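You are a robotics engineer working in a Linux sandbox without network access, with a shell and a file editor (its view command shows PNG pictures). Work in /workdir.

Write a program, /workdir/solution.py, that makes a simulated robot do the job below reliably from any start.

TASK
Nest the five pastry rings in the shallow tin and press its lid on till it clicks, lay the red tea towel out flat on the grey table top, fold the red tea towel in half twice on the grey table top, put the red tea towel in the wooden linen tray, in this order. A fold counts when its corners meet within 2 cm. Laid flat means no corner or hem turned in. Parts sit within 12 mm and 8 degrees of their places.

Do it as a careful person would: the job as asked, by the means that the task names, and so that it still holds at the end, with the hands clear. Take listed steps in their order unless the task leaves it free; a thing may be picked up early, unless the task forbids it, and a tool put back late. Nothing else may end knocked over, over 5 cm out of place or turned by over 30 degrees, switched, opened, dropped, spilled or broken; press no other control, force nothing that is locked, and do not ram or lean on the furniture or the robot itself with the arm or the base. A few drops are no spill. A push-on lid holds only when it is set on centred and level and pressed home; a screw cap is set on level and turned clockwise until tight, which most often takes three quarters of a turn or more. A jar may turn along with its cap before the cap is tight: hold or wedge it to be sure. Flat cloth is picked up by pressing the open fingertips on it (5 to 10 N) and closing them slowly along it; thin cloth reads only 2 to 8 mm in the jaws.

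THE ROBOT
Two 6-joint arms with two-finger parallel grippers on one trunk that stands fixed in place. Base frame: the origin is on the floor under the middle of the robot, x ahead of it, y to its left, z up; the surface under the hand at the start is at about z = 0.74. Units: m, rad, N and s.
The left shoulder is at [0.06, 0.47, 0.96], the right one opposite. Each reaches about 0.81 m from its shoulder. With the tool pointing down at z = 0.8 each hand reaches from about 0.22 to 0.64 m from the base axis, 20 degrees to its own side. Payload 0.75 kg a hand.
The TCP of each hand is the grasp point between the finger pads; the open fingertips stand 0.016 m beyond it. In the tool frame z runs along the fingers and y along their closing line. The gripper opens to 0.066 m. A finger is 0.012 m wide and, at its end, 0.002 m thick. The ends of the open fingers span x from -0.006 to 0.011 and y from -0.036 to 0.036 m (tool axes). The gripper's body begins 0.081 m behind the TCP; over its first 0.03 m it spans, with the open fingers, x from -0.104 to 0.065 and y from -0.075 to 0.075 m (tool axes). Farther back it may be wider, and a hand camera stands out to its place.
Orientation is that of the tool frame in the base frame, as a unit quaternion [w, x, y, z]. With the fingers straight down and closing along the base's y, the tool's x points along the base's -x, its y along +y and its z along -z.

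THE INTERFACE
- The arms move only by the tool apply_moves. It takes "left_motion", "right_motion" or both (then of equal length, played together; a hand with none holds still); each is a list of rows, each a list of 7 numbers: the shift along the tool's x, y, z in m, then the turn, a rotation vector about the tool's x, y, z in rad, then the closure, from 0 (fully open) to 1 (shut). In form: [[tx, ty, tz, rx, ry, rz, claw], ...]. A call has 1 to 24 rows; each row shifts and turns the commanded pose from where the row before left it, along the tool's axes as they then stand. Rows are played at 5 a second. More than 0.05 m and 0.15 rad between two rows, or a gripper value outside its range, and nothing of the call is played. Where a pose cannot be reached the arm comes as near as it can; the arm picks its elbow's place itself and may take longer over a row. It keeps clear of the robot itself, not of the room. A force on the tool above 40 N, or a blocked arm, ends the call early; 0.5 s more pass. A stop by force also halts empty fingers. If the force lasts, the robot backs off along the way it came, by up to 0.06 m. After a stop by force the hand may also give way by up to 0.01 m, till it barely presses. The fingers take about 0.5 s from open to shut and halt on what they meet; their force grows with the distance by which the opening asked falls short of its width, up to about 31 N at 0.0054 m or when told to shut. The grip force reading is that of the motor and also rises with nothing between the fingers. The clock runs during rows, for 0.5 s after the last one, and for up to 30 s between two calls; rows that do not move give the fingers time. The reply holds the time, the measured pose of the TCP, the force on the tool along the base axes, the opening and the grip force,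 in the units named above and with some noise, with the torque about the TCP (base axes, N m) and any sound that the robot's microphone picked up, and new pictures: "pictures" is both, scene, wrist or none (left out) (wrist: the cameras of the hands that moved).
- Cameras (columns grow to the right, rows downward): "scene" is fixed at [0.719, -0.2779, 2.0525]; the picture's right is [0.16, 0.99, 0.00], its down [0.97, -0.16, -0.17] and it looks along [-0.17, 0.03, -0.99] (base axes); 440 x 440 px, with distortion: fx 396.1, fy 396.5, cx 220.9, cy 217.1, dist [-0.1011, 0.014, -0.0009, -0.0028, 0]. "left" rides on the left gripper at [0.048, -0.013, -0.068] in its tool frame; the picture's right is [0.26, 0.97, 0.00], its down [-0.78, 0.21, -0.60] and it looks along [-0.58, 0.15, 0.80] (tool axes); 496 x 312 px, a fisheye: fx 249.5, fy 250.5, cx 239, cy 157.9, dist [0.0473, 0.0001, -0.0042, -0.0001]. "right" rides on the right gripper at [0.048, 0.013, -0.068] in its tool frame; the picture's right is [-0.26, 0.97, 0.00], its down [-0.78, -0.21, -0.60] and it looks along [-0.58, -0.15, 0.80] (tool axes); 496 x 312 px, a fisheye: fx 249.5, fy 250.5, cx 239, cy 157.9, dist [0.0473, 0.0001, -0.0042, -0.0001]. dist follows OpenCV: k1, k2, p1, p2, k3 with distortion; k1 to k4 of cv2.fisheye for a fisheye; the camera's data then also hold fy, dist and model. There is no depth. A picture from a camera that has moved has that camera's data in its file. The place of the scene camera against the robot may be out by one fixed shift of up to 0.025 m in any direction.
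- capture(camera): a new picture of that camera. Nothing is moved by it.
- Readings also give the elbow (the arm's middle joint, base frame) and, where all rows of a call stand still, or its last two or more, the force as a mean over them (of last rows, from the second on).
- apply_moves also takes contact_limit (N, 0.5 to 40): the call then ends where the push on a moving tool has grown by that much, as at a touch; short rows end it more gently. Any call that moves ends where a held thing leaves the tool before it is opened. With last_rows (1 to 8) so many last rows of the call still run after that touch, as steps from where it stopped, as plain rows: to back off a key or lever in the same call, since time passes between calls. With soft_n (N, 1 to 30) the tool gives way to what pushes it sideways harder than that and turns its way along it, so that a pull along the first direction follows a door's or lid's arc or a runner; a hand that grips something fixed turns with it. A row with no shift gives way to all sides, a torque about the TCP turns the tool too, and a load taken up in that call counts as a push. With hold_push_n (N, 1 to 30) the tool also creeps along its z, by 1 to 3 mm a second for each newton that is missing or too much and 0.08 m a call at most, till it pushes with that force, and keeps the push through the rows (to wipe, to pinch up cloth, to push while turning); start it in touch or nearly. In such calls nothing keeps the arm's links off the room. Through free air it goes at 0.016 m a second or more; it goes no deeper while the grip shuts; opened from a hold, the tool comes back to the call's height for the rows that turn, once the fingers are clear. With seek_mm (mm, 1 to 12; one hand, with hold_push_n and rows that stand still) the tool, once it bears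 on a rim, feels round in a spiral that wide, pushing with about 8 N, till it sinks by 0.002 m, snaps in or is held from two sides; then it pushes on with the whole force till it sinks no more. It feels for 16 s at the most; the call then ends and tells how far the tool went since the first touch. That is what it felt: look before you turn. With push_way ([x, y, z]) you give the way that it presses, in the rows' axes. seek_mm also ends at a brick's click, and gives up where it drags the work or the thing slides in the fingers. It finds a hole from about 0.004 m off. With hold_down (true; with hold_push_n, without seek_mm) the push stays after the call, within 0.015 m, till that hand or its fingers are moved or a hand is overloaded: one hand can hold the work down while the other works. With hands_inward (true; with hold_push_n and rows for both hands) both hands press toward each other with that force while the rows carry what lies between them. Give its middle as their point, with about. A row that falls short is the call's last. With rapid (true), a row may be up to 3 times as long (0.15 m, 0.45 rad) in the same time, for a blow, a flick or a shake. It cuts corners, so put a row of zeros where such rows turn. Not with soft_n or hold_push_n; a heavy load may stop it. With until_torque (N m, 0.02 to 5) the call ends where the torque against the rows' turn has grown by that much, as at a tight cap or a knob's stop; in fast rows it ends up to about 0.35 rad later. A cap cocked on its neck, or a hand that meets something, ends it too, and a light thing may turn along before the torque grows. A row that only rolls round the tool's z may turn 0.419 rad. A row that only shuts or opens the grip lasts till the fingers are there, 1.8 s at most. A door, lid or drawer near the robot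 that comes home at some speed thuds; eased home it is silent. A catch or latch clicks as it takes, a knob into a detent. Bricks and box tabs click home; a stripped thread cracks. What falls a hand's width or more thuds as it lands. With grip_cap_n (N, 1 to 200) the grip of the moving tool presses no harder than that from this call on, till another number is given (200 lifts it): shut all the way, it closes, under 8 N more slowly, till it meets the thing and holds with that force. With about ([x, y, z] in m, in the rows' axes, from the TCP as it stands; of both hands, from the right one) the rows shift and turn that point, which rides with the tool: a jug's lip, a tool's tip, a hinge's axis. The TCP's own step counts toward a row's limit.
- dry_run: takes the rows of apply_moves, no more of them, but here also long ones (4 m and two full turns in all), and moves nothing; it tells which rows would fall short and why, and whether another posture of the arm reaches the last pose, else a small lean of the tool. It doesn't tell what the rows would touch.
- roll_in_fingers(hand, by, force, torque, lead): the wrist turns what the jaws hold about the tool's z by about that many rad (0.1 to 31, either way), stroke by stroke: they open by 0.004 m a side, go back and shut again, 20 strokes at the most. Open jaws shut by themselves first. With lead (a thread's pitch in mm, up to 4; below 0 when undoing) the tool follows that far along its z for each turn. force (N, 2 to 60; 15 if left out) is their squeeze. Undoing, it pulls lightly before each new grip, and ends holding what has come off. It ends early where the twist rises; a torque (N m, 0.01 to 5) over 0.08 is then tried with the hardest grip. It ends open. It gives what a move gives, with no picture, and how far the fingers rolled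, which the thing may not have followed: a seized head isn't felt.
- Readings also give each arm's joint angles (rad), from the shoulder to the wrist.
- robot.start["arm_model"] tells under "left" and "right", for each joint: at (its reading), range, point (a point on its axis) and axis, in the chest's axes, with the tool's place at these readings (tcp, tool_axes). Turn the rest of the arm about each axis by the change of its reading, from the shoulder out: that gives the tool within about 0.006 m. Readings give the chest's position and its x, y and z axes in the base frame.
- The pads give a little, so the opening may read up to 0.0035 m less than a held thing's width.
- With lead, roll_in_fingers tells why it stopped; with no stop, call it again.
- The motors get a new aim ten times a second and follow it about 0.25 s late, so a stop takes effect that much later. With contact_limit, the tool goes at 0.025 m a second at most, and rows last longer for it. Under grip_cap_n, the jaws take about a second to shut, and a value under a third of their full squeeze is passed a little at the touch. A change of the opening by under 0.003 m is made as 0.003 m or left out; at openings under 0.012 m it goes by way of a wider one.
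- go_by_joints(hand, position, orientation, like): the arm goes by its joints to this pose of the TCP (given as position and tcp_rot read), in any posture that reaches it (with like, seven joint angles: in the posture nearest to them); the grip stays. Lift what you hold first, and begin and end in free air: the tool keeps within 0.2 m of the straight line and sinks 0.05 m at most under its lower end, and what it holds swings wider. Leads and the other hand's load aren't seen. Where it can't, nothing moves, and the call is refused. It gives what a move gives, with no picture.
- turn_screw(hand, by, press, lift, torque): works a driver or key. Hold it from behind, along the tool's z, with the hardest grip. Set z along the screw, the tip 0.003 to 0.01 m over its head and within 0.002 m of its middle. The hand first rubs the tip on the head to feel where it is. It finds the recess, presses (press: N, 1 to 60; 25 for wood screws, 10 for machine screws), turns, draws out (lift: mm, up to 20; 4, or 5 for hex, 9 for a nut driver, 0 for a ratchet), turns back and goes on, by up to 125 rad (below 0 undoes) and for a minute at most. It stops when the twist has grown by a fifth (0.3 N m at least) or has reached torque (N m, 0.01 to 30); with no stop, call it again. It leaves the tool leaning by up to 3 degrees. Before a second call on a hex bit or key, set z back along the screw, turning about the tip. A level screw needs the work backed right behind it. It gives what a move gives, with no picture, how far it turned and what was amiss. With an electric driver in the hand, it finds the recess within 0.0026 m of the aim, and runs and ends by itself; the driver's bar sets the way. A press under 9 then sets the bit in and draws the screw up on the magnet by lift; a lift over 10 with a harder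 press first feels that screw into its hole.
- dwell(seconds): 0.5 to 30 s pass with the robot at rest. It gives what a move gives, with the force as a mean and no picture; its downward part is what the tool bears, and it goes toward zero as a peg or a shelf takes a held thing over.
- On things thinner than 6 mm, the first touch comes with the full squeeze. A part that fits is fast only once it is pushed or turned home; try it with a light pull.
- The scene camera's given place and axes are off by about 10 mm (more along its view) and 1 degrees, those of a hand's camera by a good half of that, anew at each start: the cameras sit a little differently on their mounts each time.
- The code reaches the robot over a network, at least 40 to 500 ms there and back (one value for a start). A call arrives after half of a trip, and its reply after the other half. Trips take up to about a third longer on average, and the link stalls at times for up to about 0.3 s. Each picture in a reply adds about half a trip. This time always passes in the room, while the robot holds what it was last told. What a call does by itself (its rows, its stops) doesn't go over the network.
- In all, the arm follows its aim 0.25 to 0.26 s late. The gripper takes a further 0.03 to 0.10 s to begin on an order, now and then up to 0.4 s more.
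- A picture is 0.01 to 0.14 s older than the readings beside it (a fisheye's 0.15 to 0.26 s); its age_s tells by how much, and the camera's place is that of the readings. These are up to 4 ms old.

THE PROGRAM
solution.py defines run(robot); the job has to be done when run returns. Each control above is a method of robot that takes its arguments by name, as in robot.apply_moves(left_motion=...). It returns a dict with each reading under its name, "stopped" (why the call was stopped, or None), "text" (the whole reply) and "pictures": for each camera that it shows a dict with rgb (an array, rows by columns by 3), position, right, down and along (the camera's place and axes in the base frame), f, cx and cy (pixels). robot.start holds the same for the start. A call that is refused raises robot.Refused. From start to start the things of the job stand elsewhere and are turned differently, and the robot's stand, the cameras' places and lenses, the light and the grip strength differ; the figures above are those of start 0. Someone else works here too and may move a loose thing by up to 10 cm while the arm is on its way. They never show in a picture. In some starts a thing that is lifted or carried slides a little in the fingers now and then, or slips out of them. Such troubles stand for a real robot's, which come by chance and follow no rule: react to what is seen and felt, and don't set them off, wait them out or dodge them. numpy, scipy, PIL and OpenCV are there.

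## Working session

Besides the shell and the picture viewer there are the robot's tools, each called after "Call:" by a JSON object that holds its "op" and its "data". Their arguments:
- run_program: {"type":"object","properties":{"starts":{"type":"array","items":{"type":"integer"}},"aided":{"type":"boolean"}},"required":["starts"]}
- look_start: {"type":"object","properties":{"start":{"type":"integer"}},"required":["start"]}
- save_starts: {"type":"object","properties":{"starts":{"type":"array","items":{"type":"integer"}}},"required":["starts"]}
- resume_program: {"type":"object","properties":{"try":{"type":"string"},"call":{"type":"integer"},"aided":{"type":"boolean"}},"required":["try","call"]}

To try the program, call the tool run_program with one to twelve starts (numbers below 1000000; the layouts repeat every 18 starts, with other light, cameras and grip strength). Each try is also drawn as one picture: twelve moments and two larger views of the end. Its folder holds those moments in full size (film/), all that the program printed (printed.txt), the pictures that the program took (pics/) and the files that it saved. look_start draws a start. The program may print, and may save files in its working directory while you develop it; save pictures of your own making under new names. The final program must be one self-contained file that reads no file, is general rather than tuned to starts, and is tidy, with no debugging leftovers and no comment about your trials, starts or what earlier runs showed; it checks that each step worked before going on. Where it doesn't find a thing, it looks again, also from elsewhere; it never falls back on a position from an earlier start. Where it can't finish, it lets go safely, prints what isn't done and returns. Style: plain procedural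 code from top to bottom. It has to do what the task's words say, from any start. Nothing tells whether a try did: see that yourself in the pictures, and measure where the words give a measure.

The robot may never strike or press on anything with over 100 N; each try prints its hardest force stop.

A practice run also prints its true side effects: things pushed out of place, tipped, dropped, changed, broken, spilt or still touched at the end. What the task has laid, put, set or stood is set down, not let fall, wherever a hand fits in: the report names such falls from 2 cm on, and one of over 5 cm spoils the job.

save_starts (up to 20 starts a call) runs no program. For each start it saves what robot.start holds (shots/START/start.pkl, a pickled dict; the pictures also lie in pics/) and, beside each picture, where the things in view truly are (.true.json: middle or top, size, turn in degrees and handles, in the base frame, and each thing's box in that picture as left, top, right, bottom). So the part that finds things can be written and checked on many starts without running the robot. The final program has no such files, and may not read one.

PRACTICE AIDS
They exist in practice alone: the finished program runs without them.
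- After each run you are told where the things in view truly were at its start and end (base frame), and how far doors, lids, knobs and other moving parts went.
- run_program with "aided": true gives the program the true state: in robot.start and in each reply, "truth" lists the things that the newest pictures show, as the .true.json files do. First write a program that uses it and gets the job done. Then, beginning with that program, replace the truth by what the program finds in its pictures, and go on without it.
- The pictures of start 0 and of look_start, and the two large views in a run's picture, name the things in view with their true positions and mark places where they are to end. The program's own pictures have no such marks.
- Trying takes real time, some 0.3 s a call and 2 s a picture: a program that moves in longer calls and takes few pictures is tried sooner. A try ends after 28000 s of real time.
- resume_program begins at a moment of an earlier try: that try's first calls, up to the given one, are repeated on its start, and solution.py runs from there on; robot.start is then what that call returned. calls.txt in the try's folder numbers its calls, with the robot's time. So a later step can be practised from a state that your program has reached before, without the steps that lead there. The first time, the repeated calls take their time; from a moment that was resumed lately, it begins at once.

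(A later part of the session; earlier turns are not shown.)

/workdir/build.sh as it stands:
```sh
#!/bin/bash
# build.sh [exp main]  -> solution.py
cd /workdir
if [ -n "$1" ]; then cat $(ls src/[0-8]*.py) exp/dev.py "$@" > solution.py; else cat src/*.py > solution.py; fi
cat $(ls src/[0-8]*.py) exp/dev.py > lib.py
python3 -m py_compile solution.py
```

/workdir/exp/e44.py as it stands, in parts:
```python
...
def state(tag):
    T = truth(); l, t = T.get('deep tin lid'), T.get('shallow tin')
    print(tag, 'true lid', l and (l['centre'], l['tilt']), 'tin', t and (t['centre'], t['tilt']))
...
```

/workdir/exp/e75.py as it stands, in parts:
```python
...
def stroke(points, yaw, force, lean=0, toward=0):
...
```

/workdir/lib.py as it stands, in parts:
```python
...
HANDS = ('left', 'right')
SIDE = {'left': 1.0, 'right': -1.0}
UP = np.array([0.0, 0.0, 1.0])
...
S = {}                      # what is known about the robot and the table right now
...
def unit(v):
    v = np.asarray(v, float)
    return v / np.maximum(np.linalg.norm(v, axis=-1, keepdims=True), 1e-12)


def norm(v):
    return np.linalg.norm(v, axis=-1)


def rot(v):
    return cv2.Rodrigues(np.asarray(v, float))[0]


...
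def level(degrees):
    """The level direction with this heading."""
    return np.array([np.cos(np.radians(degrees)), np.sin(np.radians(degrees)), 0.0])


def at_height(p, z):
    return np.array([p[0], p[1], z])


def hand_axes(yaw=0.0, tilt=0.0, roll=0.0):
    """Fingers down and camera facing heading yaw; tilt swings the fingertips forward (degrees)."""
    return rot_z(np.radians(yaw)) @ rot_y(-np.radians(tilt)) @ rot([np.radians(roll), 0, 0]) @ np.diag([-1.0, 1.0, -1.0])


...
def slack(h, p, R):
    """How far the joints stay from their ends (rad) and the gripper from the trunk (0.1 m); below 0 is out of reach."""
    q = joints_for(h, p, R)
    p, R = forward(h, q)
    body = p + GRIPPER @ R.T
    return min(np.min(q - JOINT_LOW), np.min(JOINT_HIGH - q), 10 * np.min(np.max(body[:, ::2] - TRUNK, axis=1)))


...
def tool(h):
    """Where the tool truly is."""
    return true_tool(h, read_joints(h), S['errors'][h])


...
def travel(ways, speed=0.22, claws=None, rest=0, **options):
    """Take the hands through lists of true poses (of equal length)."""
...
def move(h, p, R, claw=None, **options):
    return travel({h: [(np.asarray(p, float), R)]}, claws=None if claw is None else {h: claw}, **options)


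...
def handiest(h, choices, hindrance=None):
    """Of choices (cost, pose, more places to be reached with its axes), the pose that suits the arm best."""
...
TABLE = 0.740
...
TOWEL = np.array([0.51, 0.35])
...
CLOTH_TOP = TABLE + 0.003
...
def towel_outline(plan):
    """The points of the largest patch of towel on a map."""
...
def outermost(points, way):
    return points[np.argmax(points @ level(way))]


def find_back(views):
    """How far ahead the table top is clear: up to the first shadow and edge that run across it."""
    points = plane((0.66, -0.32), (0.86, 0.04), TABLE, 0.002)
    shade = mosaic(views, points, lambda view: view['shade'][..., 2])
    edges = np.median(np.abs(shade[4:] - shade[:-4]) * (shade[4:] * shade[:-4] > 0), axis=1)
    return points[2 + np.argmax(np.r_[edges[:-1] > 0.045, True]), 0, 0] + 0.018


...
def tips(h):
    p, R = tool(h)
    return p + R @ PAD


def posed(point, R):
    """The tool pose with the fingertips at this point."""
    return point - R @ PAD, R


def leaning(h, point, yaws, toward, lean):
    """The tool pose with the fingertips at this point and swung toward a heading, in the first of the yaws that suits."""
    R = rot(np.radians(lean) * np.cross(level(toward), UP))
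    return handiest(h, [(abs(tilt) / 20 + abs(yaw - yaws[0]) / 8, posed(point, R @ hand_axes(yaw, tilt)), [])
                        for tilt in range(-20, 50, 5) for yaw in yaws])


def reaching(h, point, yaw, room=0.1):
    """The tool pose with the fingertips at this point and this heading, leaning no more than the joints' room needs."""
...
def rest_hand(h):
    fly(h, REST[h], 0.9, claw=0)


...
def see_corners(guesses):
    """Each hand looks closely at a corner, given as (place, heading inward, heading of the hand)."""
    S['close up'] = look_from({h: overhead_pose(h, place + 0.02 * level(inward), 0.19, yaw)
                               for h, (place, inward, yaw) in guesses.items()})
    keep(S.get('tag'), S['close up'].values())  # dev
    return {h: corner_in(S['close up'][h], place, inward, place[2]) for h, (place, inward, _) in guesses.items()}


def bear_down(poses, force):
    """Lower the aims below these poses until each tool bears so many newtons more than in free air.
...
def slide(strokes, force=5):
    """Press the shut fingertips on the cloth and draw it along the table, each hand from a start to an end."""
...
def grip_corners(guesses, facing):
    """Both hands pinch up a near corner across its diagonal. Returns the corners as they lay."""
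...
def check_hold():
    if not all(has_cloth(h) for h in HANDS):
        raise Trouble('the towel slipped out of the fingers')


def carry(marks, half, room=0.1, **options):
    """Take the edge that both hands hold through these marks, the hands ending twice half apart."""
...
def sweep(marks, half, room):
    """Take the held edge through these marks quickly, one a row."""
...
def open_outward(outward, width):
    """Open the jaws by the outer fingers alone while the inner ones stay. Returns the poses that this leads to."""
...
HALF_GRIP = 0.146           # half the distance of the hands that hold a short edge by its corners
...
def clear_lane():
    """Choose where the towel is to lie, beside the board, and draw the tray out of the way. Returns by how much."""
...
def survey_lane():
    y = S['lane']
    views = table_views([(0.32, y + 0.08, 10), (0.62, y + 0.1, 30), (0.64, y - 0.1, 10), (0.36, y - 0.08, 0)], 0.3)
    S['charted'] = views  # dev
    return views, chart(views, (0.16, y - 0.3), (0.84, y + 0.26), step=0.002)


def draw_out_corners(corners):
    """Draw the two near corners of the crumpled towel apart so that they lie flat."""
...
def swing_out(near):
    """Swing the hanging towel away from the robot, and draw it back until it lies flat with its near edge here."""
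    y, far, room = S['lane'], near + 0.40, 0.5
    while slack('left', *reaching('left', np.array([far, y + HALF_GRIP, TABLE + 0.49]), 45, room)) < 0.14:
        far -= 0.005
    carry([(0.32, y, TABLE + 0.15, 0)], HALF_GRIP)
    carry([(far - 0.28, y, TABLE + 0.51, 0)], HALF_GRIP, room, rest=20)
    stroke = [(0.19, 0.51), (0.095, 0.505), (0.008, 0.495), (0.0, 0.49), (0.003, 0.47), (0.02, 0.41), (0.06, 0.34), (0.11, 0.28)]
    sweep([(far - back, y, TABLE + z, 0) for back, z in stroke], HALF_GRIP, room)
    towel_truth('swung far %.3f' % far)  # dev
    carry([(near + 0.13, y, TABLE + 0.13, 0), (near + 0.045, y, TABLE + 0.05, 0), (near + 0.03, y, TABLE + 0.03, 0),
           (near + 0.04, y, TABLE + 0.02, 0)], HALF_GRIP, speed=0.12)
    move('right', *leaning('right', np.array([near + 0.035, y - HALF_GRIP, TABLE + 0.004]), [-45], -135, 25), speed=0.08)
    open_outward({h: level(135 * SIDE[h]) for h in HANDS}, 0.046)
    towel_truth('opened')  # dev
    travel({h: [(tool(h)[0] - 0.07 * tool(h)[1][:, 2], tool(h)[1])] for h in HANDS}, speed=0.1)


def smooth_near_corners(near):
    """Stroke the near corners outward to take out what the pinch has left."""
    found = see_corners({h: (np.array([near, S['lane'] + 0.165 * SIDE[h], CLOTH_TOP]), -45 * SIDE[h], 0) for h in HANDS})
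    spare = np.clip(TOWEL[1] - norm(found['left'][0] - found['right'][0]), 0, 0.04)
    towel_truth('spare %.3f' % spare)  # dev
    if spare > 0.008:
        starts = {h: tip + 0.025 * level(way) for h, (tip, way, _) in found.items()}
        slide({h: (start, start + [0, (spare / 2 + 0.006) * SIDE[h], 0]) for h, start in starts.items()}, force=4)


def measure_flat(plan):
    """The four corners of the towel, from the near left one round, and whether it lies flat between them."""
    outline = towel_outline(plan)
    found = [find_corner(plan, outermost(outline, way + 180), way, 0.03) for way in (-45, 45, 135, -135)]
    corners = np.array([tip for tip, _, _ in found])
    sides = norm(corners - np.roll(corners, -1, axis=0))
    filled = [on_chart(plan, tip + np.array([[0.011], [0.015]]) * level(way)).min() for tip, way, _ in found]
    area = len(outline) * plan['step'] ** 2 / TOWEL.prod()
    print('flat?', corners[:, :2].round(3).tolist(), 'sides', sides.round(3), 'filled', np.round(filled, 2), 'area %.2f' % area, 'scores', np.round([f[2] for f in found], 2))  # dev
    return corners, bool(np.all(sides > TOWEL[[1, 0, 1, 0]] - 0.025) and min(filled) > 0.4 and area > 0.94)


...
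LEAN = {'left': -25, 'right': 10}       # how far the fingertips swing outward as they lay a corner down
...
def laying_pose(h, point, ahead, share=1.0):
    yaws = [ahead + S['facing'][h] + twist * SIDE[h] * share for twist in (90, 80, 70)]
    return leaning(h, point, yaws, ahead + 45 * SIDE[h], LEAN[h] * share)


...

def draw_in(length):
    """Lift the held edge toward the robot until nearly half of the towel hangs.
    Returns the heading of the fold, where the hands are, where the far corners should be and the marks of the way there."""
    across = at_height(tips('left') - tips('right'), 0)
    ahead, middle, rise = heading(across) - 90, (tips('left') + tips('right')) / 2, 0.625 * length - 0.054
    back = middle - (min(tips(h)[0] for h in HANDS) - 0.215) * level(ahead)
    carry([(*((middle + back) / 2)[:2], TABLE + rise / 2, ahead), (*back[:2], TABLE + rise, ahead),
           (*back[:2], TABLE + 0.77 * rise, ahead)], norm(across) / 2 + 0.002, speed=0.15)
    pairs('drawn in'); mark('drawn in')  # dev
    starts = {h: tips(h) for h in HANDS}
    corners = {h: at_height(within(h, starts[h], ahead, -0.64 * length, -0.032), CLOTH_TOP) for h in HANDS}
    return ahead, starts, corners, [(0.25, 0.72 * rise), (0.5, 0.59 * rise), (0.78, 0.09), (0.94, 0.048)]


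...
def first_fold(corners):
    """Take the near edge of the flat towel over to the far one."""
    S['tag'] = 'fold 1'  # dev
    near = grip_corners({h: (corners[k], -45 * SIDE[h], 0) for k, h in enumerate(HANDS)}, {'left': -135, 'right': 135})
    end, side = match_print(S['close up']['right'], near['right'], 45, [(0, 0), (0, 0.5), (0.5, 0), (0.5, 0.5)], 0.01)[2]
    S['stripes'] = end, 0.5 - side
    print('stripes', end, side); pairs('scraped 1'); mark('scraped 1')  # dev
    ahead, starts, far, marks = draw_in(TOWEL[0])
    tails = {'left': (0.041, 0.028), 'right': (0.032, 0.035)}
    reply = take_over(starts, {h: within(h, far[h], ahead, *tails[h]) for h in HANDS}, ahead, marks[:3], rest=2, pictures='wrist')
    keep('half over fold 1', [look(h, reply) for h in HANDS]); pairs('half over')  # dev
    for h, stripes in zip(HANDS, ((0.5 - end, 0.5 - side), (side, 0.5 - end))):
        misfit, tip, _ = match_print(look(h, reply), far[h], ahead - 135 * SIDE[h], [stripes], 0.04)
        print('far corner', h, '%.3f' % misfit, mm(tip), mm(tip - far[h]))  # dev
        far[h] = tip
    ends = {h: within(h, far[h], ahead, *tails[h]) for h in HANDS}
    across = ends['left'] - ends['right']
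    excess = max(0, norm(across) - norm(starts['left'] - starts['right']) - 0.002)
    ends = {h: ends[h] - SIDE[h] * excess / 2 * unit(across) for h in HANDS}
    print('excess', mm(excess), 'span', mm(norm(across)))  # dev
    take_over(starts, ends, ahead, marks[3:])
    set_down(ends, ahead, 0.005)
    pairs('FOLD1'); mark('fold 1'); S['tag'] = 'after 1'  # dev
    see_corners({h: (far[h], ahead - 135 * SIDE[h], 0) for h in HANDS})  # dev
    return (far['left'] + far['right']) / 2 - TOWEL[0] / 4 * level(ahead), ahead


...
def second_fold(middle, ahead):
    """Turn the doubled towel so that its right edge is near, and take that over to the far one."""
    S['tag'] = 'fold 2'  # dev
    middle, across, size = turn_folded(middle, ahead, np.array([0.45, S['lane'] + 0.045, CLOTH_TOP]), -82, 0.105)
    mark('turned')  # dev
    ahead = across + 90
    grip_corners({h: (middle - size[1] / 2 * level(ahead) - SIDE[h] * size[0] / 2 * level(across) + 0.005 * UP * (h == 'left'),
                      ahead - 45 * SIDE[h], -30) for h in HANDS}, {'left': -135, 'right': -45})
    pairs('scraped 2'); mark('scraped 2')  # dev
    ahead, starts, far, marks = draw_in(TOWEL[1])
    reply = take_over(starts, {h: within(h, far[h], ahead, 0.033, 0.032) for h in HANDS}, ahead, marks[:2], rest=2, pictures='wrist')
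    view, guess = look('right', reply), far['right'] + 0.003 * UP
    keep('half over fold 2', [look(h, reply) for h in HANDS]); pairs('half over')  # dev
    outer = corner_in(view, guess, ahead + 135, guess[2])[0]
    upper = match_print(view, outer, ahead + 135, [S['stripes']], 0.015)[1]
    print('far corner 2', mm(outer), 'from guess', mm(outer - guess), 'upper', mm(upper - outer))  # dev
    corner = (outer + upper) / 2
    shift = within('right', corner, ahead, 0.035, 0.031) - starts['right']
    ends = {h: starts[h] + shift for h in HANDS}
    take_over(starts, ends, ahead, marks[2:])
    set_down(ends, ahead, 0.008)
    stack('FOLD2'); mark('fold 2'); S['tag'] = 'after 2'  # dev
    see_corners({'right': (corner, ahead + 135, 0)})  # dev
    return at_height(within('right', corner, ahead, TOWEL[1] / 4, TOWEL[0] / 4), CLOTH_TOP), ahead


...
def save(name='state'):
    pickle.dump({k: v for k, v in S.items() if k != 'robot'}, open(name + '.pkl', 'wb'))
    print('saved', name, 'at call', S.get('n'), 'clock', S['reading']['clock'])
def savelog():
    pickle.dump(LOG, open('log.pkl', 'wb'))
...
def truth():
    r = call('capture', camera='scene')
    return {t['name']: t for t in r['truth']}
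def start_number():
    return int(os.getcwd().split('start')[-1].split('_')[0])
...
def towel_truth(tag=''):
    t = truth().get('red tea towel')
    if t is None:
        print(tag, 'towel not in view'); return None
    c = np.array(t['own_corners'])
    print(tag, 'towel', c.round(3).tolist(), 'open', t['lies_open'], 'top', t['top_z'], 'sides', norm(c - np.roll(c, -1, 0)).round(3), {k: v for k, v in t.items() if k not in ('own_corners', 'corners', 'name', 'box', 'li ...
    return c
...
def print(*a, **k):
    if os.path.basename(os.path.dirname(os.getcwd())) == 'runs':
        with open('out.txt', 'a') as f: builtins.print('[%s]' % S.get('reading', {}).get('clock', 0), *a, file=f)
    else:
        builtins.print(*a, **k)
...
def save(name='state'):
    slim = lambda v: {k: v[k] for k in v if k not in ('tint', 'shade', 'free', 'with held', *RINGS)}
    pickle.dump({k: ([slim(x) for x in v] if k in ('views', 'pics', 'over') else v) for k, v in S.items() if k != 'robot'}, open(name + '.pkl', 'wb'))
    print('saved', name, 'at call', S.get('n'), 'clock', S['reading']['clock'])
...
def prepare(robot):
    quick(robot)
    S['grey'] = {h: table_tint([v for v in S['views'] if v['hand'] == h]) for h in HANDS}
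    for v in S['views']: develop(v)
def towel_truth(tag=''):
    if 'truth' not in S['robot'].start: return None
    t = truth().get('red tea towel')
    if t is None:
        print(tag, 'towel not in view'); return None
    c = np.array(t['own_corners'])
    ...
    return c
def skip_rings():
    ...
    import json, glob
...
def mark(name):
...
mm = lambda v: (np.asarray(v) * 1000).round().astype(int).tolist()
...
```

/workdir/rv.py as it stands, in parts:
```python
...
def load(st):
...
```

```bash
cd /workdir && mkdir -p src_ctx18 && cp src/*.py src_ctx18/ && python3 - <<'E'
import re
def sub(path, old, new):
    s=open(path).read(); assert s.count(old)==1,(path,old,s.count(old)); open(path,'w').write(s.replace(old,new))
sub('src/70_cloth.py','''def leaning(h, point, yaws, toward, lean):
    """The tool pose with the fingertips at this point and swung toward a heading, in the first of the yaws that suits."""
    R = rot(np.radians(lean) * np.cross(level(toward), UP))
    return handiest(h, [(abs(tilt) / 20 + abs(yaw - yaws[0]) / 8, posed(point, R @ hand_axes(yaw, tilt)), [])
                        for tilt in range(-20, 50, 5) for yaw in yaws])
''','''def leaning(h, point, yaws, toward, lean, tilt=0):
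    """The tool pose with the fingertips at this point and swung toward a heading, in the first of the yaws that suits.
    Across that, the hand has as nearly this tilt as the arm allows."""
    R = rot(np.radians(lean) * np.cross(level(toward), UP))
    return handiest(h, [(abs(more) / 20 + abs(yaw - yaws[0]) / 8, posed(point, R @ hand_axes(yaw, tilt + more)), [])
                        for more in range(-40, 50, 5) for yaw in yaws])
''')
sub('src/85_fold.py','''    return leaning(h, point, yaws, ahead + 45 * SIDE[h], LEAN[h] * share)
''','''    return leaning(h, point, yaws, ahead + 45 * SIDE[h], LEAN[h] * share, S['tilt'][h])
''')
sub('src/85_fold.py','''def draw_in(length):
    """Lift the held edge toward the robot until nearly half of the towel hangs.
''','''def draw_in(length, roll):
    """Lift the held edge toward the robot until nearly half of the towel hangs; the hands roll to keep its hem up.
''')
sub('src/85_fold.py','''    carry([(*((middle + back) / 2)[:2], TABLE + rise / 2, ahead), (*back[:2], TABLE + rise, ahead),
           (*back[:2], TABLE + 0.77 * rise, ahead)], norm(across) / 2 + 0.002, speed=0.15)
''','''    S['tilt'] = {h: roll[h] - np.degrees(np.arcsin(tool(h)[1][2, 0])) for h in HANDS}
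    marks = [at_height(middle + share * (back - middle), TABLE + z * rise) for share, z in ((0.5, 0.5), (1, 1), (1, 0.77))]
    travel({h: [laying_pose(h, mark + SIDE[h] * (across / 2 + 0.002 * unit(across)), ahead, 0) for mark in marks] for h in HANDS},
           speed=0.15)
    check_hold()
''')
sub('src/85_fold.py',"draw_in(TOWEL[0])","draw_in(TOWEL[0], S.get('roll', {'left': 10, 'right': 10}))")
sub('src/85_fold.py',"draw_in(TOWEL[1])","draw_in(TOWEL[1], {'left': 0, 'right': 0})")
s=open('src/85_fold.py').read().replace("[laying_pose(h, mark + SIDE","[laying_pose(h, place + SIDE").replace("ahead, 0) for mark in marks]","ahead, 0) for place in marks]"); open('src/85_fold.py','w').write(s)
sub('src/80_towel.py','''    move('right', *leaning('right', np.array([near + 0.035, y - HALF_GRIP, TABLE + 0.004]), [-45], -135, 25), speed=0.08)
    open_outward({h: level(135 * SIDE[h]) for h in HANDS}, 0.046)
    towel_truth('opened')  # dev
    travel({h: [(tool(h)[0] - 0.07 * tool(h)[1][:, 2], tool(h)[1])] for h in HANDS}, speed=0.1)


def smooth_near_corners(near):
    """Stroke the near corners outward to take out what the pinch has left."""
    found = see_corners({h: (np.array([near, S['lane'] + 0.165 * SIDE[h], CLOTH_TOP]), -45 * SIDE[h], 0) for h in HANDS})
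    spare = np.clip(TOWEL[1] - norm(found['left'][0] - found['right'][0]), 0, 0.04)
    towel_truth('spare %.3f' % spare)  # dev
    if spare > 0.008:
        starts = {h: tip + 0.025 * level(way) for h, (tip, way, _) in found.items()}
        slide({h: (start, start + [0, (spare / 2 + 0.006) * SIDE[h], 0]) for h, start in starts.items()}, force=4)
''','''

def lay_near_corners(near):
    """Pin the held corners and let go of them. The inner fingers draw the cloth in, so that a tip that stands
    falls flat; then all fingers press it and draw it out again."""
    width = 0.036

    def pose(h, out, lean, opening):
        outward, angle = level(135 * SIDE[h]), np.radians(lean)
        pin = np.array([near + 0.04, S['lane'] + SIDE[h] * HALF_GRIP, TABLE + 0.002]) + out * outward
        return leaning(h, pin + opening / 2 * (np.cos(angle) * outward + np.sin(angle) * UP), [45 * SIDE[h]], 135 * SIDE[h], lean)

    aims = bear_down({h: pose(h, 0, 20, 0) for h in HANDS}, 4)
    press = {h: aims[h] - pose(h, 0, 20, 0)[0] for h in HANDS}
    towel_truth('pinned')  # dev
    open_outward({h: level(135 * SIDE[h]) for h in HANDS}, width)
    towel_truth('opened')  # dev
    for stages in (((-0.022, 20), (-0.022, 0)), ((0.006, 0),)):
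        travel({h: [(p + press[h], R) for p, R in (pose(h, *stage, width) for stage in stages)] for h in HANDS}, speed=0.06)
        towel_truth('stroked'); print([(mm(tips(h)), S['reading'][h + '_contact_force'][2]) for h in HANDS])  # dev
    travel({h: [(tool(h)[0] + 0.06 * UP, tool(h)[1])] for h in HANDS}, speed=0.1)
''')
sub('src/80_towel.py',"        smooth_near_corners(near)\n","        lay_near_corners(near)\n")
E
cat > exp/e77.py <<'E'
STROKES = [
    [(0.28, 0.535), (0.19, 0.535), (0.095, 0.53), (0.008, 0.52), (0.0, 0.515), (0.003, 0.485), (0.02, 0.41), (0.06, 0.34), (0.11, 0.28)],
    [(0.235, 0.535), (0.16, 0.535), (0.08, 0.53), (0.007, 0.52), (0.0, 0.515), (0.003, 0.485), (0.02, 0.41), (0.06, 0.34), (0.11, 0.28)],
    [(0.28, 0.535), (0.19, 0.535), (0.095, 0.53), (0.008, 0.52), (0.0, 0.515), (0.0, 0.51), (0.008, 0.46), (0.035, 0.39), (0.08, 0.32), (0.12, 0.27)],
    [(0.28, 0.555), (0.19, 0.555), (0.095, 0.55), (0.008, 0.54), (0.0, 0.535), (0.0, 0.495), (0.015, 0.41), (0.055, 0.34), (0.11, 0.28)],
]
def throw(near, v):
    y, far, room = S['lane'], near + 0.40, 0.5
    first, *stroke = STROKES[v]
    while slack('left', *reaching('left', np.array([far, y + HALF_GRIP, TABLE + stroke[3][1]]), 45, room)) < 0.14:
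        far -= 0.005
    carry([(0.32, y, TABLE + 0.15, 0)], HALF_GRIP)
    carry([(far - first[0], y, TABLE + first[1], 0)], HALF_GRIP, room, rest=12)
    sweep([(far - back, y, TABLE + z, 0) for back, z in stroke], HALF_GRIP, room)
    a = np.array(truth()['red tea towel']['own_corners'])
    carry([(near + 0.13, y, TABLE + 0.13, 0), (near + 0.045, y, TABLE + 0.05, 0), (near + 0.03, y, TABLE + 0.03, 0),
           (near + 0.04, y, TABLE + 0.02, 0)], HALF_GRIP, speed=0.12)
    t = truth()['red tea towel']; c = np.array(t['own_corners'])
    print('THROW', v, 'far', mm(far), 'landed C,D', mm(a[2:, 0] - far), 'laid C,D', mm(c[2:, 0] - near), 'CD', mm(norm(c[2] - c[3])), 'z', mm(c[2:, 2]), 'open', t['lies_open'])
    return c
def run(robot):
    prepare(robot); S['limit'] = 330; S['pics'] = []; n = start_number()
    try:
        skip_rings(); rest_hand('left'); drawn = clear_lane()
        S['tag'] = 'flatten'
        views, plan = survey_lane()
        near = np.clip(find_back(views) - TOWEL[0] - 0.035, 0.215, 0.25)
        outline = towel_outline(plan)
        corners = {h: outermost(outline, 135 * SIDE[h]) for h in HANDS}
        draw_out_corners(corners)
        grip_corners({h: (corners[h], -45 * SIDE[h], 0) for h in HANDS}, {'left': 45, 'right': -45})
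        for k in range(5):
            c = throw(near, (n + k) % 4)
        lay_near_corners(near); c = towel_truth('RELEASED')
        grip_corners({h: (at_height(c[k], CLOTH_TOP), -45 * SIDE[h], 0) for k, h in enumerate(HANDS)}, {'left': 45, 'right': -45})
        near = min(near, 0.236)
        for k in range(3):
            c = throw(near, (n + k + 1) % 4)
            if min(c[2:, 0]) > near + 0.49: break
        lay_near_corners(near); c = towel_truth('RELEASED'); mark('flat')
        S['roll'] = {h: (5, 20)[n % 2] for h in HANDS}; print('ROLL', S['roll'])
        first_fold([at_height(p, CLOTH_TOP) for p in c])
        print('DONE')
    except Exception:
        print('Error', traceback.format_exc()[-500:])
    save(); savelog()
E
./build.sh exp/e77.py && python3 - <<'E'
import pickle
from lib import *
for n in (36,45,47):
    st=pickle.load(open('runs/120_start%d/state.pkl'%n,'rb')); S.update(st)
    for near in (0.215,0.25):
      for h in HANDS:
        s=''
        for out,lean,opening in ((0,20,0),(0,20,.036),(-.022,20,.036),(-.022,0,.036),(.006,0,.036)):
            outward, angle = level(135 * SIDE[h]), np.radians(lean)
            pin = np.array([near + 0.04, S['lane'] + SIDE[h] * 0.146, TABLE + 0.002]) + out * outward
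            p,R=leaning(h, pin + opening / 2 * (np.cos(angle) * outward + np.sin(angle) * UP), [45 * SIDE[h]], 135 * SIDE[h], lean)
            s+=' | %s %.2f'%(R[:,2].round(2),slack(h,p,R))
        print(n,near,h,s)
    S['facing']={'left':-135,'right':135}
    for t in (5,45):
      S['tilt']={'left':t,'right':t}
      for h in HANDS:
        s=''
        for x,z,sh in ((.25,.13,0),(.215,.265,0),(.215,.2,0),(.29,.19,.25),(.36,.15,.5),(.44,.09,.78),(.51,.02,1)):
            p,R=laying_pose(h,np.array([x,S['lane']+SIDE[h]*.143,TABLE+z]),0,sh); s+=' | %.0f %.2f'%(-np.degrees(np.arcsin(R[2,0])),slack(h,p,R))
        print('   tilt',t,h,s)
E
```

```text
36 0.215 left  | [-0.64 -0.27 -0.72] 0.02 | [-0.52 -0.08 -0.85] 0.08 | [-0.64 -0.27 -0.72] 0.01 | [ 0.  0. -1.] 0.20 | [-0.12 -0.12 -0.98] 0.13
36 0.215 right  | [-0.24 -0.24 -0.94] 0.40 | [-0.24 -0.24 -0.94] 0.28 | [-0.24 -0.24 -0.94] 0.44 | [ 0.  0. -1.] 0.13 | [-0.18  0.18 -0.97] 0.17Traceback (most recent call last):
  File "<stdin>", line 11, in <module>
  File "/workdir/lib.py", line 1507, in leaning
    return handiest(h, [(abs(more) / 20 + abs(yaw - yaws[0]) / 8, posed(point, R @ hand_axes(yaw, tilt + more)), [])
                        for more in range(-40, 50, 5) for yaw in yaws])
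  File "/workdir/lib.py", line 329, in handiest
    raise Trouble('a place is out of reach')
lib.Trouble: a place is out of reach
```

```bash
cd /workdir && python3 - <<'E'
s=open('src/80_towel.py').read()
a=s.index('def lay_near_corners'); b=s.index('def measure_flat')
s=s[:a]+'''def lay_near_corners(near):
    """Let go of the held corners and press them out flat. The right one is soft and tends to stand on its tip,
    so the inner finger first pins the cloth beside it and draws that in."""
    width = 0.036

    def pose(h, out, lean=0, opening=width):
        outward, angle = level(135 * SIDE[h]), np.radians(lean)
        pin = np.array([near + 0.04, S['lane'] + SIDE[h] * HALF_GRIP, TABLE + 0.002]) + out * outward
        return leaning(h, pin + opening / 2 * (np.cos(angle) * outward + np.sin(angle) * UP), [45 * SIDE[h]], 135 * SIDE[h], lean)

    pinning = pose('right', 0, 20, 0)
    press = bear_down({'right': pinning}, 4)['right'] - pinning[0]
    towel_truth('pinned')  # dev
    open_outward({h: level(135 * SIDE[h]) for h in HANDS}, width)
    towel_truth('opened')  # dev
    travel({'right': [(p + press, R) for p, R in (pose('right', -0.022, 20), pose('right', -0.022))]}, speed=0.06)
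    towel_truth('stroked'); print([(mm(tips(h)), S['reading'][h + '_contact_force'][2]) for h in HANDS])  # dev
    starts = {'left': pose('left', -0.004), 'right': pose('right', -0.022)}
    aims = bear_down(starts, 4)
    travel({h: [(aims[h] + (pose(h, 0.006)[0] - p), pose(h, 0.006)[1])] for h, (p, R) in starts.items()}, speed=0.06)
    towel_truth('drawn out'); print([(mm(tips(h)), S['reading'][h + '_contact_force'][2]) for h in HANDS])  # dev
    travel({h: [(tool(h)[0] + 0.06 * UP, tool(h)[1])] for h in HANDS}, speed=0.1)


'''+s[b:]
open('src/80_towel.py','w').write(s)
E
./build.sh exp/e77.py && python3 - <<'E'
import pickle
from lib import *
for n in (36,45,47):
    st=pickle.load(open('runs/120_start%d/state.pkl'%n,'rb')); S.update(st)
    for near in (0.215,0.25):
      for h in HANDS:
        s=''
        for out,lean,opening in ((0,20,0),(-.022,20,.036),(-.022,0,.036),(.006,0,.036)) if h=='right' else ((-.004,0,.036),(.006,0,.036)):
            outward, angle = level(135 * SIDE[h]), np.radians(lean)
            pin = np.array([near + 0.04, S['lane'] + SIDE[h] * 0.146, TABLE + 0.002]) + out * outward
            p,R=leaning(h, pin + opening / 2 * (np.cos(angle) * outward + np.sin(angle) * UP), [45 * SIDE[h]], 135 * SIDE[h], lean)
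            s+=' | %s %.2f'%(R[:,2].round(2),slack(h,p,R))
        print(n,near,h,s)
    S['facing']={'left':-135,'right':135}
    for t in (5,45):
      S['tilt']={'left':t,'right':t}
      for h in HANDS:
        s=''
        for x,z,sh in ((.25,.13,0),(.215,.265,0),(.215,.2,0),(.29,.19,.25),(.36,.15,.5),(.44,.09,.78),(.51,.02,1)):
            p,R=laying_pose(h,np.array([x,S['lane']+SIDE[h]*.143,TABLE+z]),0,sh); s+=' | %.0f %.2f'%(-np.degrees(np.arcsin(R[2,0])),slack(h,p,R))
        print('   tilt',t,h,s)
E
```

```text
36 0.215 left  | [-0.06 -0.06 -1.  ] 0.14 | [-0.12 -0.12 -0.98] 0.13
36 0.215 right  | [-0.24 -0.24 -0.94] 0.40 | [-0.24 -0.24 -0.94] 0.44 | [ 0.  0. -1.] 0.13 | [-0.18  0.18 -0.97] 0.17
36 0.25 left  | [ 0.  0. -1.] 0.21 | [ 0.  0. -1.] 0.25
36 0.25 right  | [-0.24 -0.24 -0.94] 0.63 | [-0.24 -0.24 -0.94] 0.66 | [ 0.  0. -1.] 0.19 | [ 0.  0. -1.] 0.14
   tilt 5 left  | 5 0.40 | 5 0.18 | 5 0.48 | 11 0.39 | 14 0.20 | 25 0.22 | 36 0.14
   tilt 5 right  | 5 0.56 | 5 0.65 | 5 0.62 | 3 0.77 | 1 0.72 | 2 0.54 | 5 0.44
   tilt 45 left  | 45 0.49 | 45 0.69 | 45 0.64 | 51 0.66 | 53 0.49 | 48 0.26 | 40 0.14
   tilt 45 right  | 45 0.32 | 45 0.39 | 45 0.46 | 43 0.64 | 41 0.71 | 42 0.37 | 39 0.09
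45 0.215 left  | [-0.12 -0.12 -0.98] 0.18 | [-0.18 -0.18 -0.97] 0.18
45 0.215 right  | [-0.24 -0.24 -0.94] 0.41 | [-0.24 -0.24 -0.94] 0.45 | [ 0.  0. -1.] 0.17 | [-0.18  0.18 -0.97] 0.16
45 0.25 left  | [ 0.  0. -1.] 0.36 | [ 0.  0. -1.] 0.33
45 0.25 right  | [-0.24 -0.24 -0.94] 0.68 | [-0.24 -0.24 -0.94] 0.71 | [ 0.  0. -1.] 0.23 | [ 0.  0. -1.] 0.17
   tilt 5 left  | 5 0.57 | 5 0.51 | 5 0.67 | 11 0.59 | 14 0.44 | 16 0.22 | 27 0.17
   tilt 5 right  | 5 0.56 | 5 0.70 | 5 0.70 | 3 0.84 | 1 0.73 | 2 0.58 | 5 0.49
   tilt 45 left  | 45 0.60 | 45 0.83 | 45 0.77 | 51 0.72 | 53 0.50 | 48 0.27 | 36 0.20
   tilt 45 right  | 45 0.41 | 45 0.48 | 45 0.57 | 43 0.74 | 41 0.69 | 42 0.28 | 42 0.19
47 0.215 left  | [-0.12 -0.12 -0.98] 0.15 | [-0.18 -0.18 -0.97] 0.14
47 0.215 right  | [-0.24 -0.24 -0.94] 0.39 | [-0.24 -0.24 -0.94] 0.43 | [ 0.  0. -1.] 0.16 | [-0.18  0.18 -0.97] 0.16
47 0.25 left  | [ 0.  0. -1.] 0.39 | [ 0.  0. -1.] 0.32
47 0.25 right  | [-0.24 -0.24 -0.94] 0.69 | [-0.24 -0.24 -0.94] 0.70 | [ 0.  0. -1.] 0.27 | [ 0.  0. -1.] 0.21
   tilt 5 left  | 5 0.58 | 5 0.50 | 5 0.71 | 11 0.63 | 14 0.48 | 11 0.16 | 23 0.14
   tilt 5 right  | 5 0.57 | 5 0.69 | 5 0.73 | 3 0.86 | 1 0.76 | 2 0.61 | 5 0.52
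   tilt 45 left  | 45 0.62 | 45 0.80 | 45 0.79 | 51 0.77 | 53 0.55 | 48 0.33 | 40 0.18
   tilt 45 right  | 45 0.48 | 45 0.49 | 45 0.65 | 43 0.75 | 41 0.69 | 42 0.28 | 42 0.20
```

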